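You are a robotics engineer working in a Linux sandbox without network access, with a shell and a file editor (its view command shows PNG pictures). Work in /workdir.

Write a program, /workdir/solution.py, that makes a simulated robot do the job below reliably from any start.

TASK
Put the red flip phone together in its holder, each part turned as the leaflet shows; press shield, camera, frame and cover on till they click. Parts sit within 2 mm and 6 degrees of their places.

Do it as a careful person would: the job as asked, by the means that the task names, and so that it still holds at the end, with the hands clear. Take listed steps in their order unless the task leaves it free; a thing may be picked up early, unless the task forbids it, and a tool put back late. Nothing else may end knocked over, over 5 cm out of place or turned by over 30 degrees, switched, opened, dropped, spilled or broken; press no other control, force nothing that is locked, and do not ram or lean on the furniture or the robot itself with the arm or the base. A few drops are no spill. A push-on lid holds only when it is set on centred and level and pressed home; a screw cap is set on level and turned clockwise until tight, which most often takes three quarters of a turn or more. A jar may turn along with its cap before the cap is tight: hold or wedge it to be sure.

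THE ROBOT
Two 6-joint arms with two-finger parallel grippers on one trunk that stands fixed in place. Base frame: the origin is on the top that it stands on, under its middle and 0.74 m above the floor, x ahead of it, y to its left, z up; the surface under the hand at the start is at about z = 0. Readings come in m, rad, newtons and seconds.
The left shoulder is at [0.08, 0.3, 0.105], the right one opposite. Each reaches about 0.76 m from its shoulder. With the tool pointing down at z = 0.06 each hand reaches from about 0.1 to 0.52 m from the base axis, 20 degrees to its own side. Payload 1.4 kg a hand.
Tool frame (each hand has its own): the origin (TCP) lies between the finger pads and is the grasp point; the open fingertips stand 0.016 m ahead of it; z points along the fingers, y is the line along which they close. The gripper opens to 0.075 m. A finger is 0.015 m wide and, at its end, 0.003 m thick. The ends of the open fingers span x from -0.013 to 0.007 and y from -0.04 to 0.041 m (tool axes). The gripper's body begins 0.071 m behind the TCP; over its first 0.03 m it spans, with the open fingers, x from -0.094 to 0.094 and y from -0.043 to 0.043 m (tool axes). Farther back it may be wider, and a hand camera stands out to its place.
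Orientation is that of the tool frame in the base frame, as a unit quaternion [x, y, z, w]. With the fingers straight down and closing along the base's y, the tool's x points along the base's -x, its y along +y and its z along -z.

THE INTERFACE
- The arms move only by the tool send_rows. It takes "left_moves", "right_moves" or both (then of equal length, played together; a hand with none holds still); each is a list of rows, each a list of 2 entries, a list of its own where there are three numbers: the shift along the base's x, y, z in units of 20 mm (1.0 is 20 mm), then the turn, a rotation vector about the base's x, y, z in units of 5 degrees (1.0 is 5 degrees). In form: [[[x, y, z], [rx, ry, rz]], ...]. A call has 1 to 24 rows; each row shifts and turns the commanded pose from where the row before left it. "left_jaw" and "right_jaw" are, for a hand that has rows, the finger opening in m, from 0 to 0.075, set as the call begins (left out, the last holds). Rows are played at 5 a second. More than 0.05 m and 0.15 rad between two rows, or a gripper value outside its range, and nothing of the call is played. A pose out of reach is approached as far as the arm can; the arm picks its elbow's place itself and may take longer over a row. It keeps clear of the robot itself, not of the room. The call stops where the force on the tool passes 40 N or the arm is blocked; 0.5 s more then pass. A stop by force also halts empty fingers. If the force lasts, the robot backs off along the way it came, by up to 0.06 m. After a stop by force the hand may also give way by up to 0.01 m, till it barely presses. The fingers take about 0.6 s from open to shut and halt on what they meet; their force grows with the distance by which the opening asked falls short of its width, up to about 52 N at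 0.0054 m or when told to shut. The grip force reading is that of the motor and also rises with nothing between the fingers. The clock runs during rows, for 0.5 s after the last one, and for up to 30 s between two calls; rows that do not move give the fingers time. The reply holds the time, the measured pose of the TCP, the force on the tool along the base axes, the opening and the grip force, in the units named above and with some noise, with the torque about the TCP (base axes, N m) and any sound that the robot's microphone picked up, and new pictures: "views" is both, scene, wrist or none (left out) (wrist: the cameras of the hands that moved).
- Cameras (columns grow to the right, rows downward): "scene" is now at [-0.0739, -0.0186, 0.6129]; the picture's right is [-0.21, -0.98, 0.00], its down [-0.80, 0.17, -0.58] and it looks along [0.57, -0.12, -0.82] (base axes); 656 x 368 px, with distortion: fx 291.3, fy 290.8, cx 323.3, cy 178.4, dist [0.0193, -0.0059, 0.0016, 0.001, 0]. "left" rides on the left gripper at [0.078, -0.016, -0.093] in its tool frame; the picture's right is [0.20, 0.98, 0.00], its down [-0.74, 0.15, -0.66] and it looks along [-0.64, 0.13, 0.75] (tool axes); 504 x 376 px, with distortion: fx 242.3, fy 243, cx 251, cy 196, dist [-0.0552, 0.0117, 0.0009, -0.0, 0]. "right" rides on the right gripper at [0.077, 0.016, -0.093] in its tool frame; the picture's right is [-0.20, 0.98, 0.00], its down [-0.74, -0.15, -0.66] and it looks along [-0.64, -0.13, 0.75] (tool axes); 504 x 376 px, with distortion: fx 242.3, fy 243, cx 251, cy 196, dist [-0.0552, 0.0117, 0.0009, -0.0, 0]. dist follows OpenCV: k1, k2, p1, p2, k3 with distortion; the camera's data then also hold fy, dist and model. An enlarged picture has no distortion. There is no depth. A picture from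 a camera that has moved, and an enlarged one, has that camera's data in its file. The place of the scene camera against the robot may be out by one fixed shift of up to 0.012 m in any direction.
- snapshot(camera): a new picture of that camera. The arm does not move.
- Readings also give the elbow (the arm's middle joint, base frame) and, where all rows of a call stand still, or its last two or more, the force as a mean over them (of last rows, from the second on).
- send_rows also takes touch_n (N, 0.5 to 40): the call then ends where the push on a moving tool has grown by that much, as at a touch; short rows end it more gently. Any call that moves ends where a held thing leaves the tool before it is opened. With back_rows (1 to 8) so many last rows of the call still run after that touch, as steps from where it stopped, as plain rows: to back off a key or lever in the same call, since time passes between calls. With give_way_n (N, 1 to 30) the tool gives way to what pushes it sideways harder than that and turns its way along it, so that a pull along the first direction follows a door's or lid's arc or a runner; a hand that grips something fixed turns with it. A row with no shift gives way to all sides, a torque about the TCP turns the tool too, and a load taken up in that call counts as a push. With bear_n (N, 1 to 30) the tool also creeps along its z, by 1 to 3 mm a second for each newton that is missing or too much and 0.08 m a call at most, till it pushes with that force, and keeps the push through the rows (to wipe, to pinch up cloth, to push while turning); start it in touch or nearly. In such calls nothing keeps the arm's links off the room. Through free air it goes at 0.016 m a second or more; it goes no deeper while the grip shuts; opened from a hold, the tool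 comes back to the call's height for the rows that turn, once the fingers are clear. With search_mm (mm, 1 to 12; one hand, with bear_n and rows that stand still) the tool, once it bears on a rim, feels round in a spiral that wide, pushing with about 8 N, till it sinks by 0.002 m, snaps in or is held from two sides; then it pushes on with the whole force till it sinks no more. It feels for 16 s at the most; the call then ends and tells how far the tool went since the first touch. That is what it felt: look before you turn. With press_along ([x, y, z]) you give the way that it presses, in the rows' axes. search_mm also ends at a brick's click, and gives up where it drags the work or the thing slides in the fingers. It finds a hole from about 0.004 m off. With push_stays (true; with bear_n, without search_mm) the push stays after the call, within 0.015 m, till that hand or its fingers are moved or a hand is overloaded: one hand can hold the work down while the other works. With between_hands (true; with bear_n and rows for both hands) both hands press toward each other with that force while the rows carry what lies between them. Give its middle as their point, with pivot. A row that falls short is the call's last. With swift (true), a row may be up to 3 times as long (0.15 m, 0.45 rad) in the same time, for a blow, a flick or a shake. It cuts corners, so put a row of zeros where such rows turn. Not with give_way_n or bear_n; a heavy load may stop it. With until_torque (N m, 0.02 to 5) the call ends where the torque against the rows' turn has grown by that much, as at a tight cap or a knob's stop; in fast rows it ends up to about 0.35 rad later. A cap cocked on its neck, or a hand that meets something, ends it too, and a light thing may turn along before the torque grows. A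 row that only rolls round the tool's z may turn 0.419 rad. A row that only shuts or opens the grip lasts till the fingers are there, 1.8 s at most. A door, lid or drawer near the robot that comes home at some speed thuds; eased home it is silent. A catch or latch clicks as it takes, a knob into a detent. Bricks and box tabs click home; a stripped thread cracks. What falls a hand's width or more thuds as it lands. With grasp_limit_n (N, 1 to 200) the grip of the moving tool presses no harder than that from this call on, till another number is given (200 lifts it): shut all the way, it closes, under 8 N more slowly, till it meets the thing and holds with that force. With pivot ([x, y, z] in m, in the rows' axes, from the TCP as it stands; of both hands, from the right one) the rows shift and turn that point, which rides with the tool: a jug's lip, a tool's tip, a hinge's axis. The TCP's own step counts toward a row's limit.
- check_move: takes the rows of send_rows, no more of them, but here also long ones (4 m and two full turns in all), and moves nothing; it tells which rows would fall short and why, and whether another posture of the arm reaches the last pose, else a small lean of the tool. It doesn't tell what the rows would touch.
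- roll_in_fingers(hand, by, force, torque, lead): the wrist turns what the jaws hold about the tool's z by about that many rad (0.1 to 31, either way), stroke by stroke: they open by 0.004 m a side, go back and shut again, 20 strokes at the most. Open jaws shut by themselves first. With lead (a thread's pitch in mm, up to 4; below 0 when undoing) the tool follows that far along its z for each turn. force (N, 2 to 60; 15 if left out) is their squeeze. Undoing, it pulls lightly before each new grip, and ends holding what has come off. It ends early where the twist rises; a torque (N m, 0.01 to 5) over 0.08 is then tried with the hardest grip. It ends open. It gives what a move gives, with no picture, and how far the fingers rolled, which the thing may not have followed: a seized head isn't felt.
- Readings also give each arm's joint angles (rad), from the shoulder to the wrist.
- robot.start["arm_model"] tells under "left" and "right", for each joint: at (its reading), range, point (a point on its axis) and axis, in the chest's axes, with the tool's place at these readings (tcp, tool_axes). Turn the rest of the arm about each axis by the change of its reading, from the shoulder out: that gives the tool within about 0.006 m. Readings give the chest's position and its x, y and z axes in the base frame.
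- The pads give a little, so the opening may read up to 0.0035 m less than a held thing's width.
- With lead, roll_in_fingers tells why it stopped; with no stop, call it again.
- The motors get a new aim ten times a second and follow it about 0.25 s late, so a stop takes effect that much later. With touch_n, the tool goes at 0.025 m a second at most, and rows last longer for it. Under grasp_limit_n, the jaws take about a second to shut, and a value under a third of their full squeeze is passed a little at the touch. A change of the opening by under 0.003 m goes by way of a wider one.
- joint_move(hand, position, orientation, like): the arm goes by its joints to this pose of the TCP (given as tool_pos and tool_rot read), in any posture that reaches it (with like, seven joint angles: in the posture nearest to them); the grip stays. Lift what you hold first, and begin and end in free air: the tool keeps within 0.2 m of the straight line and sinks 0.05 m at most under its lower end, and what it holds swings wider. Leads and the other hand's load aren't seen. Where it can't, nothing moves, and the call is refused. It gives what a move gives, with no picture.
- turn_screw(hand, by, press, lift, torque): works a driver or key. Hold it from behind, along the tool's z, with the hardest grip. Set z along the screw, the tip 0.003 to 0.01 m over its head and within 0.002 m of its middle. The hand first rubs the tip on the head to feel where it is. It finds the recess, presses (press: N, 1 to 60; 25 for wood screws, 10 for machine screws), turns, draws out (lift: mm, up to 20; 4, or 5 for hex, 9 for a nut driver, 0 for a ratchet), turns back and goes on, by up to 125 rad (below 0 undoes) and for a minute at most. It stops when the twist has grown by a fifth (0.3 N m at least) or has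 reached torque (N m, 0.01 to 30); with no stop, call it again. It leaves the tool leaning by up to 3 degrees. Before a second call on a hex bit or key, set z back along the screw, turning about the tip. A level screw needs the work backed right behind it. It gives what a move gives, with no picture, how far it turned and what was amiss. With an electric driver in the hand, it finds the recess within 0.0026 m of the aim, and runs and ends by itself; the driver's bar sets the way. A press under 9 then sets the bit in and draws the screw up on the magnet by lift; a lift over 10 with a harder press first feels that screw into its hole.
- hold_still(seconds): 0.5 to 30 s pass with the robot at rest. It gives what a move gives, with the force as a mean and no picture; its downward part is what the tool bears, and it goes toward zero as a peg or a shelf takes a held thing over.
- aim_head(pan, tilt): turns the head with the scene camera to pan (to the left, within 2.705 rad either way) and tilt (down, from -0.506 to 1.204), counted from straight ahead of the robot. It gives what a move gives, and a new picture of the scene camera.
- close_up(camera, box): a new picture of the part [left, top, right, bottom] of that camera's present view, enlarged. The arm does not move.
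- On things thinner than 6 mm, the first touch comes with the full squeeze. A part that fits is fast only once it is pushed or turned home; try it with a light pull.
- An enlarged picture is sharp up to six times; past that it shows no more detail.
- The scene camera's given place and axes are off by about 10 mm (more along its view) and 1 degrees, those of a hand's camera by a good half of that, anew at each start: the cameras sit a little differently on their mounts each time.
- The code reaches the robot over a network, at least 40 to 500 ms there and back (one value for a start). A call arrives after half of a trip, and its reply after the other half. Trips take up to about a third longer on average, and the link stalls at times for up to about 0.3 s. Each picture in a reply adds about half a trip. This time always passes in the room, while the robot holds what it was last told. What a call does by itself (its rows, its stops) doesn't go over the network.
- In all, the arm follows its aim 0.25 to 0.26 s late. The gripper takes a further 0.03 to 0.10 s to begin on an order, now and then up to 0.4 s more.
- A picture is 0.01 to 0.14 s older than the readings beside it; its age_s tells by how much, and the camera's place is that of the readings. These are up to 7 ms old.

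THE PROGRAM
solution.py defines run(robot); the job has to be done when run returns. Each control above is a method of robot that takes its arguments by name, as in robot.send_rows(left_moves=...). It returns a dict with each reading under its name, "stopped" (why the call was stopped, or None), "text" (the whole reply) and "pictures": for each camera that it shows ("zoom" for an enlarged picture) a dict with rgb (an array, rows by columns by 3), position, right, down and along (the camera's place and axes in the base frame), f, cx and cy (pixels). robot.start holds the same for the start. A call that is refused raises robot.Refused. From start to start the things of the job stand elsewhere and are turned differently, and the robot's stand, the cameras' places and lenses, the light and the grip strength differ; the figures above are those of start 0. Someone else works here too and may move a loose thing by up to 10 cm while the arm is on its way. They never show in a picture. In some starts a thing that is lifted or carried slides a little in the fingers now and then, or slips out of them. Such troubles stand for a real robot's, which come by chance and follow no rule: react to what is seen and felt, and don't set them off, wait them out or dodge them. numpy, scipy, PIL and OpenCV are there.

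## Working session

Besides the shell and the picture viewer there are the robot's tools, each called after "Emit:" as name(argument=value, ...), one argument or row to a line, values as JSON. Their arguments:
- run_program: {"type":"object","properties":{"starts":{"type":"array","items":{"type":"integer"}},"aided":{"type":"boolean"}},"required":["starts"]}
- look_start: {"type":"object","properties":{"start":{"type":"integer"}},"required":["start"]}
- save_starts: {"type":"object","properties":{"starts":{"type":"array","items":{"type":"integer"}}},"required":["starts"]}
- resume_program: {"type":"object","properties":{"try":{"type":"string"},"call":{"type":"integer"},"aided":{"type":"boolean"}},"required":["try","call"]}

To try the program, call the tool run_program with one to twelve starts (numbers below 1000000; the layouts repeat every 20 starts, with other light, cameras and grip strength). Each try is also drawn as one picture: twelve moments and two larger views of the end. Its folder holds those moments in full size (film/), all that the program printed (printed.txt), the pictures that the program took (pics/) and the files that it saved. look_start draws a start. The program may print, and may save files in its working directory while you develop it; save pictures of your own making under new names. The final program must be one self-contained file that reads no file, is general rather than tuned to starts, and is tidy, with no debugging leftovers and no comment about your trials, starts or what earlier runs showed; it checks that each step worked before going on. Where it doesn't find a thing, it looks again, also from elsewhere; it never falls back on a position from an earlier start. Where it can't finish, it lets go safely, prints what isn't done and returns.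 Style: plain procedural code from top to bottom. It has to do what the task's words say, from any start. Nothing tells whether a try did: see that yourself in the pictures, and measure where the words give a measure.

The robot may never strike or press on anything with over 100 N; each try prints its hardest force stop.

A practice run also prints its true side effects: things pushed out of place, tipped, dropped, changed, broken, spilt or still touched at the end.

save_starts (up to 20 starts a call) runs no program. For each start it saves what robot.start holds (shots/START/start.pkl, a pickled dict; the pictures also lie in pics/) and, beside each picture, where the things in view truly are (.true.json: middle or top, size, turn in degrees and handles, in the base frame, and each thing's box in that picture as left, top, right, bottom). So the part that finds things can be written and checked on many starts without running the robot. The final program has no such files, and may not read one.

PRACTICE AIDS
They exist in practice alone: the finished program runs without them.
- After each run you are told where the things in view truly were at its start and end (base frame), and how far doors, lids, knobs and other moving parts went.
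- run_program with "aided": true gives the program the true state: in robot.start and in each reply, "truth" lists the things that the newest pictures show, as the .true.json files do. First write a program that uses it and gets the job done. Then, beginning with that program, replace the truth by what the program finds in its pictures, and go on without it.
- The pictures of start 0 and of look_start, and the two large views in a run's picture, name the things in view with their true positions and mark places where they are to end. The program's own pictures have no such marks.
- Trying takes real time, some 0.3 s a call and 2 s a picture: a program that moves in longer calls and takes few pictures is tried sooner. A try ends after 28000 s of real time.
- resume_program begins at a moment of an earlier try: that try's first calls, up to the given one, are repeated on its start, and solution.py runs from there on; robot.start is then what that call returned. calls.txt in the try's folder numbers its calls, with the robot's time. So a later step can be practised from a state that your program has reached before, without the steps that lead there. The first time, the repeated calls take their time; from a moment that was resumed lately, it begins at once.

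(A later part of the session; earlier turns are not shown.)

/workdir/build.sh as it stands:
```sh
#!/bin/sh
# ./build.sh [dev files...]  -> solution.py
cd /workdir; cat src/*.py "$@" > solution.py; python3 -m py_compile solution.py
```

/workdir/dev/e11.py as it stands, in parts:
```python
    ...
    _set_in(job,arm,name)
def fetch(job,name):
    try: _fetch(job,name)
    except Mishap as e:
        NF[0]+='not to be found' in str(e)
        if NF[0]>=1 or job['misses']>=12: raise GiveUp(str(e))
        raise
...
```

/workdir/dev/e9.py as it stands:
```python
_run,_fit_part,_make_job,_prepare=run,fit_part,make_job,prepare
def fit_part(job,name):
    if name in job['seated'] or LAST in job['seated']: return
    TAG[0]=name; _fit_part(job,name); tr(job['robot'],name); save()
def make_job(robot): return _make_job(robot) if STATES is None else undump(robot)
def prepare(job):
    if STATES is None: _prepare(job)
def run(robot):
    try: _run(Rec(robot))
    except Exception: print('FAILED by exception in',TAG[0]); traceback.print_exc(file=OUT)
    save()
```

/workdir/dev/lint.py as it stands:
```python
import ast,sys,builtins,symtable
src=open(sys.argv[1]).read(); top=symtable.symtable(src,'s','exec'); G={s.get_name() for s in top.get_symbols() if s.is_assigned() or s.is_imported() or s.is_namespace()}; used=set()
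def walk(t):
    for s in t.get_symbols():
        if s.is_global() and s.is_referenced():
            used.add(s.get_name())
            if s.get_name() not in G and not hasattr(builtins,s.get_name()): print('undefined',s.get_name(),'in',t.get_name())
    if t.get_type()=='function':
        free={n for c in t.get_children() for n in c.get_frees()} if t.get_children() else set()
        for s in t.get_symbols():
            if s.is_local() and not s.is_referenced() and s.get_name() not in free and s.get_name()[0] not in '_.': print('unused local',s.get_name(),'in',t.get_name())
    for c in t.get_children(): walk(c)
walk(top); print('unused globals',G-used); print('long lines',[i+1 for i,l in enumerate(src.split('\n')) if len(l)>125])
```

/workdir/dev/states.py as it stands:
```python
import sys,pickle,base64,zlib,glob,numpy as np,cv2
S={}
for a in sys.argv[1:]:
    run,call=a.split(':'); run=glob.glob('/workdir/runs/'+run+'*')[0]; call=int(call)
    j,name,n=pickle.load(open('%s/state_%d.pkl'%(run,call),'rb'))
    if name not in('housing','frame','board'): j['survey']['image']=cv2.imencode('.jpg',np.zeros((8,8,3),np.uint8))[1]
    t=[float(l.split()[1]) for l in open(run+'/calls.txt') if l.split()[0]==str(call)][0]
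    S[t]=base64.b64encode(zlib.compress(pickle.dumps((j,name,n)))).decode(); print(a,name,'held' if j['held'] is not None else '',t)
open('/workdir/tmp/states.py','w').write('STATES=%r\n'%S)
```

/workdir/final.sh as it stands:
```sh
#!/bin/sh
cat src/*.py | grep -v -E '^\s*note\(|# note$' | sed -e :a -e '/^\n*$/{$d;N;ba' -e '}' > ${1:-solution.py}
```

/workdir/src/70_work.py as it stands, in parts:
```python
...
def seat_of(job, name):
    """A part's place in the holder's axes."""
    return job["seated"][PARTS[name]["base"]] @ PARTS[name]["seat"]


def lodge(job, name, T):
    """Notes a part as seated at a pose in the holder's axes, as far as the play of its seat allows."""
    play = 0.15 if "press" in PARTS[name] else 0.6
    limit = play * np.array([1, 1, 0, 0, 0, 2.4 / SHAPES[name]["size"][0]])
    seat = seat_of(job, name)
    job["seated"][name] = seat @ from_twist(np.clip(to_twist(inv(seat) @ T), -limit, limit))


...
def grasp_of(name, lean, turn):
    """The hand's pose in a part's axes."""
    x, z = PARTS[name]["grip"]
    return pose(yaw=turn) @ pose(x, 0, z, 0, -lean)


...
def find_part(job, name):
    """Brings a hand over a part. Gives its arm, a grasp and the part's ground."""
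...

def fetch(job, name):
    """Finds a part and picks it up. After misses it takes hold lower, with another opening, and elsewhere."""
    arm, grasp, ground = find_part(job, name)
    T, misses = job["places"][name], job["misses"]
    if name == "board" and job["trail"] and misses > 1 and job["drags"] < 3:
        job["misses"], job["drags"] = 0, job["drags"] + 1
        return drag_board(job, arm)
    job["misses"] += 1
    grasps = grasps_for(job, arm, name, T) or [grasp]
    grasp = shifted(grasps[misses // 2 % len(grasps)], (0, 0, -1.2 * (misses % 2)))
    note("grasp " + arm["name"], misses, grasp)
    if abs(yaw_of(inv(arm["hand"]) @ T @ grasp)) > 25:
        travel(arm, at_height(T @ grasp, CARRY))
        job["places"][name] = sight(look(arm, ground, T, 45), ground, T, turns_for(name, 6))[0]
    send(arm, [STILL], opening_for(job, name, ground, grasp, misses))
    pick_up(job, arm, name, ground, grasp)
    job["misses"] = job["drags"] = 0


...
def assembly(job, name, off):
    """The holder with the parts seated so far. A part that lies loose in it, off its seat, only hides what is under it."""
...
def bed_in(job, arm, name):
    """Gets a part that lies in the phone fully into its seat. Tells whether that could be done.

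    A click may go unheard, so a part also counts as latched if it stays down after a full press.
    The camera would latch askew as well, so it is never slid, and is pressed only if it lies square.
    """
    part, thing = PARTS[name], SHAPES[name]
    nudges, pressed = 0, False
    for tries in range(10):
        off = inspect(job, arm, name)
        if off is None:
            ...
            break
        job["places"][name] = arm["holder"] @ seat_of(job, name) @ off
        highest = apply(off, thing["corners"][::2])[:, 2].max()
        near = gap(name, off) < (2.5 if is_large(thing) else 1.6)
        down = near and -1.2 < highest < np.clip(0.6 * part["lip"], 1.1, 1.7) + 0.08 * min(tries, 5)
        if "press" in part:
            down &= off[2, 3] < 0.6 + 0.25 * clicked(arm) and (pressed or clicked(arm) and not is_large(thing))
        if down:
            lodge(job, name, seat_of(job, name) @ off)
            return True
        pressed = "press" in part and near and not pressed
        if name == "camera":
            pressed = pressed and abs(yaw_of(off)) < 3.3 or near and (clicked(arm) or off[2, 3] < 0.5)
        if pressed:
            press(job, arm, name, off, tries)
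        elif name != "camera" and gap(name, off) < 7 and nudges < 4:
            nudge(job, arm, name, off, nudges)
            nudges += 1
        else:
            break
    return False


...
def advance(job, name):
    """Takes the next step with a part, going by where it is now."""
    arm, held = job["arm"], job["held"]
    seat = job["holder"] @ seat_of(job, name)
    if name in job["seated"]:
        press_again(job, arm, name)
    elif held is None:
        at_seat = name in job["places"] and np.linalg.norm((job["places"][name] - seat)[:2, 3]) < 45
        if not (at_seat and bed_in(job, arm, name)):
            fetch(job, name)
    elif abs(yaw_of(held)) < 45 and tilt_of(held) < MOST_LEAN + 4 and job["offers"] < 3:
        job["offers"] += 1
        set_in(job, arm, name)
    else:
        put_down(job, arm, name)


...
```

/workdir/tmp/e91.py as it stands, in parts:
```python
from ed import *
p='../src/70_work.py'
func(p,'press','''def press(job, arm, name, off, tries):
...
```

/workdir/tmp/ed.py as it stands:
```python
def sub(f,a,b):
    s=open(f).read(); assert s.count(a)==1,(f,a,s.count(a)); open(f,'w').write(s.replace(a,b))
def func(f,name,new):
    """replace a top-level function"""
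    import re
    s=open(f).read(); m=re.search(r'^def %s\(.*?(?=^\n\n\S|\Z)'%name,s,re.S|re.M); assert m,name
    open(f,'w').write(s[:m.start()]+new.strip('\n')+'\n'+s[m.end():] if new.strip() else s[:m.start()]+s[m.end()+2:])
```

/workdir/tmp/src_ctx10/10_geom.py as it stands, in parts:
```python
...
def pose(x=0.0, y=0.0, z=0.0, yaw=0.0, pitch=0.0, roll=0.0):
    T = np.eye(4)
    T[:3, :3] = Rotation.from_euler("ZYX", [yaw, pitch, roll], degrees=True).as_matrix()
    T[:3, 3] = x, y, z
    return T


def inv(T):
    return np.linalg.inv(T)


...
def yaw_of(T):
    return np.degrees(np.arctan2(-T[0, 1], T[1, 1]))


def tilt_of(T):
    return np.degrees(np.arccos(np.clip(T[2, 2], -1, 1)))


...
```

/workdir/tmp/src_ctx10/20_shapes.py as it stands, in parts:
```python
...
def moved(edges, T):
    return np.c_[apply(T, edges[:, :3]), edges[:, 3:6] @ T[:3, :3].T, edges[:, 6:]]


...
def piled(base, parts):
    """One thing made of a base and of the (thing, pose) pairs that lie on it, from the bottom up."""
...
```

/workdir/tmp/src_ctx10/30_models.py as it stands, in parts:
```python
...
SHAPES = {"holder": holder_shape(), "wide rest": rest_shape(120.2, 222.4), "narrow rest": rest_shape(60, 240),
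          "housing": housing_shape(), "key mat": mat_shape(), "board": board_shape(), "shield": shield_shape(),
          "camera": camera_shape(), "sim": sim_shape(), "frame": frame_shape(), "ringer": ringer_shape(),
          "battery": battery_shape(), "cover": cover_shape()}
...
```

```bash
cd /workdir; grep -n -A12 "^def piled" src/*.py | cut -c1-170; grep -n -B1 -A9 "^def camera_shape\|^def board_shape" src/30_models.py | cut -c1-170; grep -n "laden(" src/*.py | cut -c1-140; ls runs/047_start24[058]/state_* | sed 's/.*start//;s/.state_/:/;s/.pkl//' | sort -t: -k1,1n -k2,2n | tr '\n' ' '
```

```text
src/20_shapes.py:77:def piled(base, parts):
src/20_shapes.py-78-    """One thing made of a base and of the (thing, pose) pairs that lie on it, from the bottom up."""
src/20_shapes.py-79-    edges, boxes = base["edges"], base["boxes"]
src/20_shapes.py-80-    for layer, (thing, T) in enumerate(parts, 1):
src/20_shapes.py-81-        local = apply(inv(T), edges[:, :3])
src/20_shapes.py-82-        covered = (np.abs(local[:, :2]) < np.array(thing["size"][:2]) / 2 + 0.2).all(1) & (local[:, 2] > -3)
src/20_shapes.py-83-        edges = np.vstack([edges[~covered], moved(thing["edges"], T) + layer * np.eye(11)[10]])
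src/20_shapes.py-84-        boxes = np.vstack([boxes, thing["boxes"] + np.tile(T[:3, 3], 2)])
src/20_shapes.py-85-    return dict(base, edges=edges, boxes=boxes)
src/20_shapes.py-86-
src/20_shapes.py-87-
42-
43:def board_shape():
44-    plate = rectangle(-6, 0, 11.7, 29.5)
45-    return make_thing((100, 46, 3), [
46-        outline(rectangle(0, 0, 100, 46, 2), 1, BLUE), block(rectangle(-31, 0, 28.4, 17.95), 1, 3.1, WARM),
47-        outline(plate, 2.9, WARM, FAR), outline(plate, 1, (0.5, 0, -0.8), NEAR),
48-        block(rectangle(22, 6, 16, 20), 1, 2.4, BLACK), outline(rectangle(40, -13, 14.5, 14.5), 3, (1, 0, 0))],
49-        [box(0, 0, 100, 46, 1)])
50-
51-
52-def shield_shape():
--
59-
60:def camera_shape():
61-    return make_thing((11, 11, 6), [
62-        block(rectangle(0, 0, 10.81, 10.81), 0, 4.24, DARK, 0.8),
63-        circle(0, 0, 2.39, 5.8, LIGHT, count=36), circle(0, 0, 1.48, 5.8, DARK, count=28)],
64-        [box(0, 0, 10.8, 10.8, 4.24)])
65-
66-
67-def sim_shape():
68-    card = np.array([[12.6, 7.6], [-12.6, 7.6], [-12.6, -7.6], [9.5, -7.6], [12.6, -4.45]])
69-    return make_thing((25, 15, 0.8), [
src/60_look.py:117:def laden(rest, parts, origin=np.eye(4)):
src/70_work.py:199:            score, T = spot(job["survey"], laden(rest, waiting(job, rest)), 0)[0]
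src/70_work.py:261:            place = sight(view, laden(rest, load, parts[name]), guess, range(-6, 7, 2))[0]
src/70_work.py:267:                found, best = (T, laden(rest, {**others, name: inv(under) @ T}, inv(under) @ T)), share + outline_share
240:54 240:74 240:89 240:95 240:105 240:122 240:128 240:138 240:195 240:221 240:239 240:256 240:317 240:328 240:364 240:399 240:440 240:461 240:483 240:496 240:519 240:525 240:549 240:567 240:595 240:608 240:638 240:644 240:657 240:680 240:686 240:705 240:758 245:44 245:65 245:80 245:86 245:97 245:114 245:120 245:132 245:158 245:184 245:198 245:221 245:240 245:250 245:268 245:307 245:327 245:339 245:362 245:388 245:407 245:421 245:433 245:444 245:471 245:481 245:504 245:531 245:546 245:570 245:576 245:587 245:610 248:54 248:73 248:87 248:93 248:104 248:130 248:136 248:148 248:164 248:189 248:206 248:251 248:271 248:285 248:314 248:351 248:365 248:417 248:457 248:468 248:474 248:485 248:505 248:511 248:531 248:546 248:558 248:579 248:614 248:624 248:644 248:650 248:663 248:693 248:699 248:711 248:726 
```

```bash
cd /workdir/tmp; cat > e92.py <<'EOF'
from ed import *
p='../src/60_look.py'
func(p,'laden','''def rebased(thing, origin):
    """The thing with its axes at a pose on it, which is turned but little."""
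    return dict(thing, edges=moved(thing["edges"], inv(origin)), boxes=thing["boxes"] - np.tile(origin[:3, 3], 2))


def laden(rest, parts, origin=np.eye(4)):
    """A rest with parts at their poses on it as one thing."""
    return rebased(piled(SHAPES[rest], [(SHAPES[name], T) for name, T in parts.items()]), origin)
''')
p='../src/70_work.py'
sub(p,'''def fetch(job, name):
    """Finds a part and picks it up. After misses it takes hold lower, with another opening, and elsewhere."""
    arm, grasp, ground = find_part(job, name)
''','''def in_socket(job, name, off):
    """As find_part, for a part that was just seen at a pose off its seat: the phone is its ground."""
    arm, origin = job["arm"], seat_of(job, name) @ pose(*off[:3, 3])
    job["places"][name] = arm["holder"] @ origin
    return arm, grasp_of(name, 20, 0), rebased(assembly(job, name, off), origin)


def fetch(job, name, off):
    """Finds a part and picks it up. After misses it takes hold lower, with another opening, and elsewhere."""
    askew = name == "camera" and off is not None and max(tilt_of(off), abs(yaw_of(off))) < 20 and job["misses"] < 4
    arm, grasp, ground = in_socket(job, name, off) if askew else find_part(job, name)
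''')
sub(p,'''    """Gets a part that lies in the phone fully into its seat. Tells whether that could be done.
''','''    """Gets a part that lies in the phone fully into its seat, if it can. Gives what it last saw of it, as inspect does.
''')
sub(p,'''            lodge(job, name, seat_of(job, name) @ off)
            return True
''','''            lodge(job, name, seat_of(job, name) @ off)
            return off
''')
sub(p,'''            nudges += 1
        else:
            break
    return False
''','''            nudges += 1
        else:
            return off
    return None
''')
sub(p,'''        if not (at_seat and bed_in(job, arm, name)):
            fetch(job, name)
''','''        off = bed_in(job, arm, name) if at_seat else None
        if name not in job["seated"]:
            fetch(job, name, off)
''')
EOF
python3 e92.py; cd ..; sed -i 's/^def fetch(job,name):/def fetch(job,name,off):/; s/try: _fetch(job,name)/try: _fetch(job,name,off)/' dev/e11.py
cat >> dev/e9.py <<'EOF'
_adv2=advance; KEEP=[]
def undump(robot,_u=undump):
    j=_u(robot); KEEP.append((j['misses'],j['trail'])); return j
def advance(job,name):
    if KEEP: job['misses'],job['trail']=KEEP.pop()
    _adv2(job,name)
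EOF
python3 dev/states.py 047_start245:268 047_start248:314 047_start248:365 047_start240:364 047_start242:326; ./build.sh dev/rec.py tmp/states.py dev/e9.py tmp/last.py
```

```text
047_start245:268 camera  398.4
047_start248:314 camera  590.4
047_start248:365 camera  684.6
047_start240:364 camera  498.3
047_start242:326 camera  462.8
```

Emit:
resume_program(
  try="047_start248",
  call=365,
)

```text
start 248: the program ran to its end; ended at 823 s after 74 calls; force stops 0; side effects: none; picture: runs/048_start248/film.png
truly, at the start (base frame, m): flip phone housing middle [0.224, -0.007, 0.007], turned -28.0 degrees; key mat middle [0.226, 0.202, 0.015], turned -123.0 degrees; circuit board middle [0.269, 0.269, 0.015], turned -123.0 degrees; sim card middle [0.409, -0.127, 0.013], turned -110.0 degrees; ringer middle [0.392, -0.173, 0.015], turned -110.0 degrees; flat battery middle [0.372, -0.229, 0.016], turned -110.0 degrees; shield can middle [0.441, -0.039, 0.014], turned -110.0 degrees; camera module middle [0.424, -0.084, 0.016], turned -110.0 degrees; middle frame middle [0.258, -0.23, 0.005], turned 63.0 degrees; battery cover middle [0.315, 0.34, 0.015], turned -123.0 degrees; wide parts rest middle [0.269, 0.269, 0.007], turned -123.0 degrees; narrow parts rest middle [0.405, -0.137, 0.007], turned -110.0 degrees; leaflet middle [0.615, 0.11, 0.133], turned -89.0 degrees; case hood middle [0.41, 0.615, 0.04], turned -90.0 degrees
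truly, at the end (base frame, m): flip phone housing middle [0.372, 0.08, 0.017], turned -90.0 degrees; circuit board middle [0.369, 0.08, 0.024], turned -90.0 degrees; sim card middle [0.409, -0.126, 0.013], turned -110.0 degrees; ringer middle [0.392, -0.173, 0.015], turned -110.0 degrees; flat battery middle [0.372, -0.229, 0.016], turned -110.0 degrees; shield can middle [0.391, 0.086, 0.024], turned -90.0 degrees; camera module middle [0.409, 0.067, 0.026], turned -91.0 degrees; middle frame middle [0.258, -0.23, 0.005], turned 63.0 degrees; battery cover middle [0.315, 0.34, 0.015], turned -123.0 degrees; wide parts rest middle [0.269, 0.269, 0.007], turned -123.0 degrees; narrow parts rest middle [0.405, -0.137, 0.007], turned -110.0 degrees; case hood middle [0.41, 0.615, 0.04], turned -90.0 degrees; leaflet middle [0.615, 0.11, 0.133], turned -89.0 degrees; board rest middle [0.46, 0.725, 0.007], turned -90.0 degrees
Not fitted: sim, frame, ringer, battery, cover
```

```bash
cd /workdir; grep -v "   !" runs/048_start248/out.txt | cut -c1-110 | head -60
```

```text
372 result 0.88 [0.07 0.28 1.12 | 0.64 1.51 -6.62] 0.95
372 grasp left 0.00 [-3.20 0.00 0.40 | 0.00 -6.00 0.00]
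373 pick 14.00 [-0.09 7.68 -14.01 | 0.24 -4.37 0.89] Fz2 s0.88
375 pick 14.00 [-0.09 -1.94 1.29 | -0.08 -0.04 0.79] Fz1 s0.83
375 pick 1.30 [-0.09 -1.94 -11.41 | -0.08 -0.04 0.79] Fz1 s0.83
377 pick 1.30 [-0.19 -0.88 -3.26 | 0.18 0.11 0.70] Fz2 s0.83
379 pick 1.30 [0.13 -0.01 -1.34 | 0.05 0.26 0.24] Fz1 s0.85
381 pick 1.30 [0.17 -0.34 -1.39 | 0.07 0.01 0.14] Fz3 s0.85
383 pick 1.30 [-0.43 0.01 -1.53 | 0.18 0.06 -0.10] Fz2 s0.85
385 pick 1.30 [0.54 -0.60 0.61 | -0.22 -0.00 0.17] Fz1 s0.85
386 shut 10.10 [-4.28 0.49 -1.01 | 0.10 -5.99 0.05] -1.70 Fz1 s0.85
388 raw 1.00 [-5.35 -0.18 0.75 | 0.13 -7.06 0.84] 10.10
390 raw 1.00 [-5.35 -0.17 0.71 | 0.14 -7.02 0.84] 10.10
391 set 0.70 [-1.59 1.72 29.11 | -0.16 0.76 -0.70] 1.79 Fz1 s0.76
393 raw 1.00 [-5.35 -0.17 0.71 | 0.20 -7.03 0.83] 10.10
394 set 0.70 [-0.67 0.37 16.02 | 0.06 -0.43 -0.25] 0.69 Fz2 s0.77
396 raw 0.84 [-5.35 -0.17 0.73 | 0.22 -7.11 0.83] 10.10
397 set 0.69 [0.43 0.49 0.96 | 0.05 0.02 0.17] 0.50 Fz1 s0.76
399 raw 1.00 [-5.35 -0.17 0.71 | 0.22 -6.99 0.83] 10.10
400 set 0.70 [-1.72 0.73 0.55 | -0.36 0.34 0.14] 1.73 Fz6 s0.80
402 raw 0.84 [-5.35 -0.17 0.72 | 0.26 -7.13 0.82] 10.10
403 set 0.70 [0.43 0.13 0.55 | -0.03 -0.03 0.08] 0.43 Fz2 s0.75
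405 raw 0.76 [-5.35 -0.17 0.71 | 0.25 -7.08 0.82] 10.10
406 set 0.71 [0.78 -0.02 0.55 | -0.02 -0.35 -0.33] 0.82 Fz4 s0.79
408 raw 0.76 [-5.35 -0.17 0.72 | 0.31 -7.16 0.82] 10.10
409 set 0.70 [0.80 -0.19 0.45 | -0.19 0.01 0.16] 0.82 Fz7 s0.83
411 raw 0.84 [-5.35 -0.16 0.70 | 0.34 -7.05 0.81] 10.10
412 set 0.72 [0.92 -0.15 0.61 | -0.20 -0.46 0.04] 0.92 Fz7 s0.85
414 raw 0.79 [-5.35 -0.16 0.73 | 0.45 -7.29 0.80] 10.10
415 set 0.70 [0.32 0.04 0.62 | -0.10 -0.16 -0.42] 0.36 Fz4 s0.87
423 result 0.95 [-0.55 0.50 1.36 | 3.17 1.41 1.29] 0.68
424 touch 9.00 [1.81 7.13 -13.08 | -0.54 -13.42 1.00] Fz2 s0.95
426 touch 9.00 [0.27 -1.19 -0.76 | 0.39 -0.18 0.86] Fz1 s0.79
428 touch 1.50 [-0.76 -0.10 -2.29 | 0.15 0.59 0.28] Fz2 s0.77
431 press 1.00 [-1.69 0.79 4.86 | -0.26 -15.61 -0.26] Fz10 s0.77
438 result 0.95 [-0.13 0.03 -0.01 | 0.55 0.42 -0.45] 0.18
438 == done camera wall 1092 cpu 9 sim 818.0
439 PRINT Not fitted: sim, frame, ringer, battery, cover
```

```bash
cd /workdir; ./final.sh tmp/final_b.py; python3 dev/lint.py tmp/final_b.py | grep -v "unused local" | head; ./build.sh dev/rec.py dev/e9.py
```

```text
unused globals {'run'}
long lines []
```

Emit:
run_program(
  starts=[252,253,254,255,256,257,258,259,260,261,262,263],
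)

```text
start 252: the program ran to its end; ended at 1028 s after 658 calls; force stops 0; side effects: none; picture: runs/049_start252/film.png
truly, at the start (base frame, m): flip phone housing middle [0.245, 0.123, 0.007], turned -10.0 degrees; key mat middle [0.398, 0.154, 0.015], turned -100.0 degrees; circuit board middle [0.411, 0.233, 0.015], turned -100.0 degrees; sim card middle [0.463, -0.175, 0.013], turned -89.0 degrees; ringer middle [0.463, -0.225, 0.015], turned -89.0 degrees; flat battery middle [0.464, -0.284, 0.016], turned -89.0 degrees; shield can middle [0.462, -0.082, 0.014], turned -89.0 degrees; camera module middle [0.462, -0.13, 0.016], turned -89.0 degrees; middle frame middle [0.252, -0.299, 0.005], turned 2.0 degrees; battery cover middle [0.425, 0.316, 0.015], turned -100.0 degrees; wide parts rest middle [0.411, 0.233, 0.007], turned -100.0 degrees; narrow parts rest middle [0.463, -0.186, 0.007], turned -89.0 degrees; case hood middle [0.41, 0.565, 0.04], turned -90.0 degrees; leaflet middle [0.612, 0.037, 0.133], turned -91.0 degrees; contact plate middle [0.35, 0.685, 0.007], turned -90.0 degrees
truly, at the end (base frame, m): flip phone housing middle [0.373, 0.029, 0.017], turned -90.0 degrees; key mat middle [0.357, 0.03, 0.02], turned -90.0 degrees; circuit board middle [0.371, 0.03, 0.024], turned -90.0 degrees; camera module middle [0.411, 0.017, 0.026], turned -90.0 degrees; middle frame middle [0.371, 0.03, 0.026], turned -90.0 degrees; battery cover middle [0.371, 0.03, 0.03], turned -90.0 degrees; wide parts rest middle [0.411, 0.233, 0.007], turned -100.0 degrees; case hood middle [0.41, 0.565, 0.04], turned -90.0 degrees; narrow parts rest middle [0.463, -0.186, 0.007], turned -89.0 degrees; usb board middle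 [0.46, 0.675, 0.02], turned -90.0 degrees; board rest middle [0.46, 0.675, 0.007], turned -90.0 degrees
The phone is put together.

start 253: the program ran to its end; ended at 1170 s after 761 calls; force stops 0; side effects: none; picture: runs/049_start253/film.png
truly, at the start (base frame, m): flip phone housing middle [0.288, -0.138, 0.007], turned -70.0 degrees; key mat middle [0.305, 0.186, 0.015], turned -84.0 degrees; circuit board middle [0.296, 0.266, 0.015], turned -84.0 degrees; sim card middle [0.425, -0.191, 0.013], turned -90.0 degrees; ringer middle [0.426, -0.241, 0.015], turned -90.0 degrees; flat battery middle [0.426, -0.3, 0.016], turned -90.0 degrees; shield can middle [0.424, -0.098, 0.014], turned -90.0 degrees; camera module middle [0.425, -0.146, 0.016], turned -90.0 degrees; middle frame middle [0.214, 0.041, 0.005], turned -162.0 degrees; battery cover middle [0.287, 0.349, 0.015], turned -84.0 degrees; narrow parts rest middle [0.425, -0.202, 0.007], turned -90.0 degrees; wide parts rest middle [0.296, 0.266, 0.007], turned -84.0 degrees; case hood middle [0.41, 0.565, 0.04], turned -90.0 degrees; leaflet middle [0.622, 0.016, 0.133], turned -89.0 degrees; contact plate middle [0.35, 0.685, 0.007], turned -90.0 degrees
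truly, at the end (base frame, m): flip phone housing middle [0.373, 0.03, 0.017], turned -90.0 degrees; circuit board middle [0.371, 0.03, 0.024], turned -90.0 degrees; camera module middle [0.411, 0.017, 0.026], turned -89.0 degrees; middle frame middle [0.37, 0.03, 0.026], turned -90.0 degrees; battery cover middle [0.37, 0.03, 0.03], turned -90.0 degrees; wide parts rest middle [0.296, 0.266, 0.007], turned -84.0 degrees; narrow parts rest middle [0.425, -0.202, 0.007], turned -90.0 degrees; case hood middle [0.41, 0.565, 0.04], turned -90.0 degrees; usb board middle [0.46, 0.675, 0.02], turned -90.0 degrees; board rest middle [0.46, 0.675, 0.007], turned -90.0 degrees
sim: the fingers have not shut on the sim
The phone is put together.

start 254: the program ran to its end; ended at 1032 s after 683 calls; force stops 0; side effects: none; picture: runs/049_start254/film.png
truly, at the start (base frame, m): flip phone housing middle [0.285, -0.026, 0.007], turned 179.0 degrees; key mat middle [0.382, 0.223, 0.015], turned -54.0 degrees; circuit board middle [0.334, 0.288, 0.015], turned -54.0 degrees; sim card middle [0.439, -0.135, 0.013], turned -83.0 degrees; ringer middle [0.445, -0.184, 0.015], turned -83.0 degrees; flat battery middle [0.453, -0.243, 0.016], turned -83.0 degrees; shield can middle [0.427, -0.042, 0.014], turned -83.0 degrees; camera module middle [0.433, -0.09, 0.016], turned -83.0 degrees; middle frame middle [0.276, -0.203, 0.005], turned 103.0 degrees; battery cover middle [0.285, 0.355, 0.015], turned -54.0 degrees; wide parts rest middle [0.334, 0.288, 0.007], turned -54.0 degrees; narrow parts rest middle [0.44, -0.146, 0.007], turned -83.0 degrees; leaflet middle [0.614, 0.068, 0.133], turned -88.0 degrees; case hood middle [0.41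, 0.615, 0.04], turned -90.0 degrees; usb board middle [0.46, 0.725, 0.02], turned -90.0 degrees; board rest middle [0.46, 0.725, 0.007], turned -90.0 degrees
truly, at the end (base frame, m): flip phone housing middle [0.373, 0.079, 0.017], turned -90.0 degrees; key mat middle [0.356, 0.079, 0.02], turned -90.0 degrees; circuit board middle [0.37, 0.08, 0.024], turned -90.0 degrees; camera module middle [0.41, 0.067, 0.026], turned -90.0 degrees; middle frame middle [0.37, 0.08, 0.026], turned -90.0 degrees; battery cover middle [0.37, 0.08, 0.03], turned -90.0 degrees; wide parts rest middle [0.334, 0.288, 0.007], turned -54.0 degrees; narrow parts rest middle [0.44, -0.146, 0.007], turned -83.0 degrees; case hood middle [0.41, 0.615, 0.04], turned -90.0 degrees; usb board middle [0.46, 0.725, 0.02], turned -90.0 degrees; board rest middle [0.46, 0.725, 0.007], turned -90.0 degrees; leaflet middle [0.614, 0.068, 0.133], turned -88.0 degrees
The phone is put together.

start 255: the program ran to its end; ended at 1054 s after 700 calls; force stops 0; side effects: none; picture: runs/049_start255/film.png
truly, at the start (base frame, m): flip phone housing middle [0.297, -0.131, 0.007], turned 100.0 degrees; key mat middle [0.365, 0.23, 0.015], turned -101.0 degrees; circuit board middle [0.381, 0.309, 0.015], turned -101.0 degrees; sim card middle [0.466, -0.099, 0.013], turned -89.0 degrees; ringer middle [0.466, -0.149, 0.015], turned -89.0 degrees; flat battery middle [0.466, -0.208, 0.016], turned -89.0 degrees; shield can middle [0.465, -0.006, 0.014], turned -89.0 degrees; camera module middle [0.465, -0.054, 0.016], turned -89.0 degrees; middle frame middle [0.188, 0.012, 0.005], turned -60.0 degrees; battery cover middle [0.397, 0.391, 0.015], turned -101.0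 degrees; wide parts rest middle [0.381, 0.309, 0.007], turned -101.0 degrees; narrow parts rest middle [0.466, -0.11, 0.007], turned -89.0 degrees; leaflet middle [0.616, 0.143, 0.133], turned -88.0 degrees; case hood middle [0.41, 0.615, 0.04], turned -90.0 degrees
truly, at the end (base frame, m): flip phone housing middle [0.373, 0.08, 0.017], turned -90.0 degrees; key mat middle [0.356, 0.08, 0.02], turned -90.0 degrees; circuit board middle [0.371, 0.08, 0.024], turned -90.0 degrees; camera module middle [0.411, 0.067, 0.026], turned -90.0 degrees; middle frame middle [0.37, 0.08, 0.026], turned -90.0 degrees; battery cover middle [0.37, 0.08, 0.03], turned -90.0 degrees; wide parts rest middle [0.381, 0.309, 0.007], turned -101.0 degrees; case hood middle [0.41, 0.615, 0.04], turned -90.0 degrees; narrow parts rest middle [0.466, -0.11, 0.007], turned -89.0 degrees; leaflet middle [0.616, 0.143, 0.133], turned -88.0 degrees; usb board middle [0.46, 0.725, 0.02], turned -90.0 degrees
ringer: the arm fell short
ringer: the arm fell short
The phone is put together.

start 256: the program ran to its end; ended at 906 s after 643 calls; force stops 0; side effects: none; picture: runs/049_start256/film.png
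truly, at the start (base frame, m): flip phone housing middle [0.465, -0.303, 0.007], turned 94.0 degrees; key mat middle [0.288, 0.212, 0.015], turned -69.0 degrees; circuit board middle [0.259, 0.287, 0.015], turned -69.0 degrees; sim card middle [0.389, -0.104, 0.013], turned -95.0 degrees; ringer middle [0.385, -0.154, 0.015], turned -95.0 degrees; flat battery middle [0.379, -0.213, 0.016], turned -95.0 degrees; shield can middle [0.398, -0.012, 0.014], turned -95.0 degrees; middle frame middle [0.206, -0.039, 0.005], turned -159.0 degrees; battery cover middle [0.229, 0.365, 0.015], turned -69.0 degrees; wide parts rest middle [0.259, 0.287, 0.007], turned -69.0 degrees; narrow parts rest middle [0.388, -0.115, 0.007], turned -95.0 degrees; leaflet middle [0.579, 0.08, 0.133], turned -90.0 degrees; case hood middle [0.36, 0.615, 0.04], turned -90.0 degrees; usb board middle [0.41, 0.725, 0.02], turned -90.0 degrees; board rest middle [0.41, 0.725, 0.007], turned -90.0 degrees
truly, at the end (base frame, m): flip phone housing middle [0.323, 0.079, 0.017], turned -90.0 degrees; camera module middle [0.36, 0.066, 0.026], turned -90.0 degrees; middle frame middle [0.321, 0.08, 0.026], turned -90.0 degrees; battery cover middle [0.321, 0.08, 0.03], turned -90.0 degrees; wide parts rest middle [0.259, 0.287, 0.007], turned -69.0 degrees; case hood middle [0.36, 0.615, 0.04], turned -90.0 degrees; narrow parts rest middle [0.388, -0.115, 0.007], turned -95.0 degrees; leaflet middle [0.579, 0.08, 0.133], turned -90.0 degrees
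board: stopped in row 9 (left hand): the held thing left the tool; the commanded pose is n
The phone is put together.

start 257: the program ran to its end; ended at 1373 s after 899 calls; force stops 0; side effects: none; picture: runs/049_start257/film.png
truly, at the start (base frame, m): flip phone housing middle [0.192, 0.085, 0.007], turned -34.0 degrees; key mat middle [0.432, 0.208, 0.015], turned -85.0 degrees; circuit board middle [0.425, 0.287, 0.015], turned -85.0 degrees; sim card middle [0.454, -0.109, 0.013], turned -92.0 degrees; ringer middle [0.452, -0.159, 0.015], turned -92.0 degrees; flat battery middle [0.451, -0.218, 0.016], turned -92.0 degrees; shield can middle [0.457, -0.016, 0.014], turned -92.0 degrees; camera module middle [0.455, -0.064, 0.016], turned -92.0 degrees; middle frame middle [0.28, -0.061, 0.005], turned -120.0 degrees; battery cover middle [0.418, 0.371, 0.015], turned -85.0 degrees; wide parts rest middle [0.425, 0.287, 0.007], turned -85.0 degrees; narrow parts rest middle [0.454, -0.12, 0.007], turned -92.0 degrees; leaflet middle [0.622, 0.095, 0.133], turned -91.0 degrees; case hood middle [0.41, 0.615, 0.04], turned -90.0 degrees
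truly, at the end (base frame, m): flip phone housing middle [0.373, 0.08, 0.017], turned -90.0 degrees; key mat middle [0.356, 0.08, 0.02], turned -90.0 degrees; circuit board middle [0.37, 0.081, 0.024], turned -90.0 degrees; sim card middle [0.454, -0.109, 0.013], turned -92.0 degrees; ringer middle [0.452, -0.159, 0.015], turned -92.0 degrees; flat battery middle [0.451, -0.218, 0.016], turned -92.0 degrees; shield can middle [0.392, 0.087, 0.024], turned -90.0 degrees; middle frame middle [0.28, -0.061, 0.005], turned -120.0 degrees; battery cover middle [0.418, 0.371, 0.015], turned -85.0 degrees; wide parts rest middle [0.425, 0.287, 0.007], turned -85.0 degrees; case hood middle [0.41, 0.615, 0.04], turned -90.0 degrees; narrow parts rest middle [0.454, -0.12, 0.007], turned -92.0 degrees; usb board middle [0.46, 0.725, 0.02], turned -90.0 degrees; board rest middle [0.46, 0.725, 0.007], turned -90.0 degrees; leaflet middle [0.622, 0.095, 0.133], turned -91.0 degrees
camera: the fingers have not shut on the camera
camera: the camera is not to be found within reach
camera: the camera is not to be found within reach
camera: the camera is not to be found within reach
camera: the camera is not to be found within reach
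camera: the camera is not to be found within reach
camera: the camera is not to be found within reach
camera: the camera is not to be found within reach
camera: the camera is not to be found within reach
camera: the camera is not to be found within reach
camera: the camera is not to be found within reach
camera: the camera is not to be found within reach
camera: the camera is not to be found within reach
camera: the camera is not to be found within reach
camera: the camera is not to be found within reach
camera: the camera is not to be found within reach
camera: the camera is not to be found within reach
camera: the camera is not to be found within reach
camera: the camera is not to be found within reach
the camera could not be fitted
Not fitted: camera, sim, frame, ringer, battery, cover

start 258: the program ran to its end; ended at 1373 s after 804 calls; force stops 0; side effects: none; picture: runs/049_start258/film.png
truly, at the start (base frame, m): flip phone housing middle [0.196, -0.033, 0.007], turned 33.0 degrees; key mat middle [0.344, 0.211, 0.015], turned -64.0 degrees; circuit board middle [0.309, 0.283, 0.015], turned -64.0 degrees; sim card middle [0.412, -0.096, 0.013], turned -87.0 degrees; ringer middle [0.415, -0.146, 0.015], turned -87.0 degrees; flat battery middle [0.418, -0.204, 0.016], turned -87.0 degrees; shield can middle [0.408, -0.003, 0.014], turned -87.0 degrees; middle frame middle [0.294, -0.236, 0.005], turned -21.0 degrees; battery cover middle [0.271, 0.358, 0.015], turned -64.0 degrees; wide parts rest middle [0.309, 0.283, 0.007], turned -64.0 degrees; narrow parts rest middle [0.413, -0.107, 0.007], turned -87.0 degrees; leaflet middle [0.569, 0.039, 0.133], turned -90.0 degrees; case hood middle [0.36, 0.615, 0.04], turned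 -90.0 degrees; usb board middle [0.41, 0.725, 0.02], turned -90.0 degrees; board rest middle [0.41, 0.725, 0.007], turned -90.0 degrees
truly, at the end (base frame, m): flip phone housing middle [0.323, 0.079, 0.017], turned -90.0 degrees; key mat middle [0.306, 0.079, 0.02], turned -90.0 degrees; circuit board middle [0.321, 0.079, 0.024], turned -90.0 degrees; camera module middle [0.361, 0.066, 0.026], turned -88.0 degrees; middle frame middle [0.321, 0.08, 0.026], turned -90.0 degrees; battery cover middle [0.321, 0.08, 0.03], turned -90.0 degrees; wide parts rest middle [0.309, 0.283, 0.007], turned -64.0 degrees; case hood middle [0.36, 0.615, 0.04], turned -90.0 degrees; narrow parts rest middle [0.413, -0.107, 0.007], turned -87.0 degrees; leaflet middle [0.569, 0.039, 0.133], turned -90.0 degrees
shield: the fingers have not shut on the shield
The phone is put together.

start 259: the program ran to its end; ended at 843 s after 576 calls; force stops 0; side effects: none; picture: runs/049_start259/film.png
truly, at the start (base frame, m): flip phone housing middle [0.265, -0.316, 0.007], turned 76.0 degrees; key mat middle [0.272, 0.093, 0.015], turned -72.0 degrees; circuit board middle [0.247, 0.169, 0.015], turned -72.0 degrees; sim card middle [0.414, -0.256, 0.013], turned -90.0 degrees; ringer middle [0.414, -0.306, 0.015], turned -90.0 degrees; flat battery middle [0.415, -0.365, 0.016], turned -90.0 degrees; shield can middle [0.413, -0.163, 0.014], turned -90.0 degrees; camera module middle [0.414, -0.211, 0.016], turned -90.0 degrees; middle frame middle [0.228, -0.189, 0.005], turned -176.0 degrees; battery cover middle [0.222, 0.249, 0.015], turned -72.0 degrees; narrow parts rest middle [0.414, -0.267, 0.007], turned -90.0 degrees; case hood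 middle [0.36, 0.465, 0.04], turned -90.0 degrees; wide parts rest middle [0.247, 0.169, 0.007], turned -72.0 degrees; leaflet middle [0.571, -0.058, 0.133], turned -89.0 degrees; usb board middle [0.41, 0.575, 0.02], turned -90.0 degrees; board rest middle [0.41, 0.575, 0.007], turned -90.0 degrees
truly, at the end (base frame, m): flip phone housing middle [0.323, -0.071, 0.017], turned -90.0 degrees; camera module middle [0.36, -0.084, 0.026], turned -90.0 degrees; middle frame middle [0.321, -0.07, 0.026], turned -90.0 degrees; battery cover middle [0.321, -0.07, 0.03], turned -90.0 degrees; case hood middle [0.36, 0.465, 0.04], turned -90.0 degrees; narrow parts rest middle [0.414, -0.267, 0.007], turned -90.0 degrees; wide parts rest middle [0.247, 0.169, 0.007], turned -72.0 degrees; contact plate middle [0.3, 0.585, 0.007], turned -90.0 degrees; usb board middle [0.41, 0.575, 0.02], turned -90.0 degrees; board rest middle [0.41, 0.575, 0.007], turned -90.0 degrees; leaflet middle [0.571, -0.058, 0.133], turned -89.0 degrees
The phone is put together.

start 260: the program ran to its end; ended at 954 s after 617 calls; force stops 0; side effects: none; picture: runs/049_start260/film.png
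truly, at the start (base frame, m): flip phone housing middle [0.221, 0.077, 0.007], turned 175.0 degrees; key mat middle [0.397, 0.161, 0.015], turned -99.0 degrees; circuit board middle [0.41, 0.24, 0.015], turned -99.0 degrees; sim card middle [0.376, -0.192, 0.013], turned -89.0 degrees; ringer middle [0.377, -0.242, 0.015], turned -89.0 degrees; flat battery middle [0.378, -0.301, 0.016], turned -89.0 degrees; shield can middle [0.374, -0.099, 0.014], turned -89.0 degrees; camera module middle [0.375, -0.147, 0.016], turned -89.0 degrees; middle frame middle [0.123, -0.116, 0.005], turned 134.0 degrees; battery cover middle [0.423, 0.323, 0.015], turned -99.0 degrees; wide parts rest middle [0.41, 0.24, 0.007], turned -99.0 degrees; narrow parts rest middle [0.376, -0.203, 0.007], turned -89.0 degrees; case hood middle [0.41, 0.565, 0.04], turned -90.0 degrees; leaflet middle [0.621, 0.039, 0.133], turned -89.0 degrees; contact plate middle [0.35, 0.685, 0.007], turned -90.0 degrees
truly, at the end (base frame, m): flip phone housing middle [0.373, 0.029, 0.017], turned -90.0 degrees; key mat middle [0.356, 0.029, 0.02], turned -90.0 degrees; circuit board middle [0.37, 0.029, 0.024], turned -90.0 degrees; camera module middle [0.41, 0.016, 0.026], turned -90.0 degrees; middle frame middle [0.371, 0.03, 0.026], turned -90.0 degrees; battery cover middle [0.371, 0.03, 0.03], turned -90.0 degrees; wide parts rest middle [0.41, 0.24, 0.007], turned -99.0 degrees; narrow parts rest middle [0.376, -0.203, 0.007], turned -89.0 degrees; case hood middle [0.41, 0.565, 0.04], turned -90.0 degrees; usb board middle [0.46, 0.675, 0.02], turned -90.0 degrees; board rest middle [0.46, 0.675, 0.007], turned -90.0 degrees
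housing: the housing is not in the hand as it was
housing: stopped in row 1 (left hand): the held thing left the tool; the commanded pose is
The phone is put together.

start 261: the program ran to its end; ended at 983 s after 705 calls; force stops 0; side effects: none; picture: runs/049_start261/film.png
truly, at the start (base frame, m): flip phone housing middle [0.225, 0.014, 0.007], turned 30.0 degrees; key mat middle [0.322, 0.178, 0.015], turned -63.0 degrees; circuit board middle [0.285, 0.25, 0.015], turned -63.0 degrees; sim card middle [0.405, -0.15, 0.013], turned -101.0 degrees; ringer middle [0.395, -0.199, 0.015], turned -101.0 degrees; flat battery middle [0.385, -0.257, 0.016], turned -101.0 degrees; shield can middle [0.422, -0.059, 0.014], turned -101.0 degrees; camera module middle [0.413, -0.106, 0.016], turned -101.0 degrees; middle frame middle [0.175, -0.183, 0.005], turned 122.0 degrees; battery cover middle [0.246, 0.324, 0.015], turned -63.0 degrees; wide parts rest middle [0.285, 0.25, 0.007], turned -63.0 degrees; narrow parts rest middle [0.403, -0.161, 0.007], turned -101.0 degrees; case hood middle [0.41, 0.565, 0.04], turned -90.0 degrees; leaflet middle [0.616, -0.029, 0.133], turned -92.0 degrees; contact plate middle [0.35, 0.685, 0.007], turned -90.0 degrees
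truly, at the end (base frame, m): flip phone housing middle [0.373, 0.03, 0.017], turned -90.0 degrees; key mat middle [0.357, 0.03, 0.02], turned -90.0 degrees; circuit board middle [0.371, 0.03, 0.024], turned -90.0 degrees; camera module middle [0.411, 0.017, 0.026], turned -91.0 degrees; middle frame middle [0.37, 0.03, 0.026], turned -90.0 degrees; battery cover middle [0.37, 0.03, 0.03], turned -90.0 degrees; wide parts rest middle [0.285, 0.25, 0.007], turned -63.0 degrees; case hood middle [0.41, 0.565, 0.04], turned -90.0 degrees; narrow parts rest middle [0.403, -0.161, 0.007], turned -101.0 degrees; contact plate middle [0.35, 0.685, 0.007], turned -90.0 degrees; usb board middle [0.46, 0.675, 0.02], turned -90.0 degrees; board rest middle [0.46, 0.675, 0.007], turned -90.0 degrees
The phone is put together.

start 262: the program ran to its end; ended at 1064 s after 620 calls; force stops 0; side effects: none; picture: runs/049_start262/film.png
truly, at the start (base frame, m): flip phone housing middle [0.188, -0.167, 0.007], turned 79.0 degrees; key mat middle [0.232, 0.091, 0.015], turned -118.0 degrees; circuit board middle [0.27, 0.161, 0.015], turned -118.0 degrees; sim card middle [0.365, -0.264, 0.013], turned -90.0 degrees; ringer middle [0.365, -0.314, 0.015], turned -90.0 degrees; flat battery middle [0.365, -0.373, 0.016], turned -90.0 degrees; shield can middle [0.365, -0.171, 0.014], turned -90.0 degrees; camera module middle [0.365, -0.219, 0.016], turned -90.0 degrees; middle frame middle [0.236, -0.424, 0.005], turned 66.0 degrees; battery cover middle [0.309, 0.235, 0.015], turned -118.0 degrees; narrow parts rest middle [0.365, -0.275, 0.007], turned -90.0 degrees; case hood middle [0.31, 0.465, 0.04], turned -90.0 degrees; wide parts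 rest middle [0.27, 0.161, 0.007], turned -118.0 degrees; usb board middle [0.36, 0.575, 0.02], turned -90.0 degrees; board rest middle [0.36, 0.575, 0.007], turned -90.0 degrees; leaflet middle [0.518, -0.004, 0.133], turned -88.0 degrees
truly, at the end (base frame, m): flip phone housing middle [0.273, -0.071, 0.017], turned -90.0 degrees; camera module middle [0.311, -0.083, 0.026], turned -91.0 degrees; middle frame middle [0.27, -0.07, 0.026], turned -90.0 degrees; battery cover middle [0.27, -0.07, 0.03], turned -90.0 degrees; case hood middle [0.31, 0.465, 0.04], turned -90.0 degrees; narrow parts rest middle [0.365, -0.275, 0.007], turned -90.0 degrees; wide parts rest middle [0.27, 0.161, 0.007], turned -118.0 degrees; usb board middle [0.36, 0.575, 0.02], turned -90.0 degrees; board rest middle [0.36, 0.575, 0.007], turned -90.0 degrees; leaflet middle [0.518, -0.004, 0.133], turned -88.0 degrees; leaflet middle [0.529, 0.71, 0.133], turned -90.0 degrees
The phone is put together.

start 263: the program ran to its end; ended at 850 s after 612 calls; force stops 0; side effects: none; picture: runs/049_start263/film.png
truly, at the start (base frame, m): flip phone housing middle [0.189, -0.069, 0.007], turned 79.0 degrees; key mat middle [0.383, 0.133, 0.015], turned -104.0 degrees; circuit board middle [0.402, 0.211, 0.015], turned -104.0 degrees; sim card middle [0.465, -0.214, 0.013], turned -90.0 degrees; ringer middle [0.465, -0.264, 0.015], turned -90.0 degrees; flat battery middle [0.465, -0.323, 0.016], turned -90.0 degrees; shield can middle [0.465, -0.121, 0.014], turned -90.0 degrees; camera module middle [0.465, -0.169, 0.016], turned -90.0 degrees; middle frame middle [0.335, -0.169, 0.005], turned -67.0 degrees; battery cover middle [0.422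, 0.293, 0.015], turned -104.0 degrees; wide parts rest middle [0.402, 0.211, 0.007], turned -104.0 degrees; narrow parts rest middle [0.465, -0.225, 0.007], turned -90.0 degrees; case hood middle [0.41, 0.515, 0.04], turned -90.0 degrees; leaflet middle [0.624, -0.023, 0.133], turned -91.0 degrees; contact plate middle [0.35, 0.635, 0.007], turned -90.0 degrees
truly, at the end (base frame, m): flip phone housing middle [0.373, -0.021, 0.017], turned -90.0 degrees; key mat middle [0.357, -0.02, 0.02], turned -90.0 degrees; circuit board middle [0.371, -0.02, 0.024], turned -90.0 degrees; camera module middle [0.411, -0.033, 0.026], turned -91.0 degrees; middle frame middle [0.371, -0.02, 0.026], turned -91.0 degrees; battery cover middle [0.371, -0.02, 0.03], turned -91.0 degrees; case hood middle [0.41, 0.515, 0.04], turned -90.0 degrees; wide parts rest middle [0.402, 0.211, 0.007], turned -104.0 degrees; narrow parts rest middle [0.465, -0.225, 0.007], turned -90.0 degrees; contact plate middle [0.35, 0.635, 0.007], turned -90.0 degrees; usb board middle [0.46, 0.625, 0.02], turned -90.0 degrees; board rest middle [0.46, 0.625, 0.007], turned -90.0 degrees
The phone is put together.
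```

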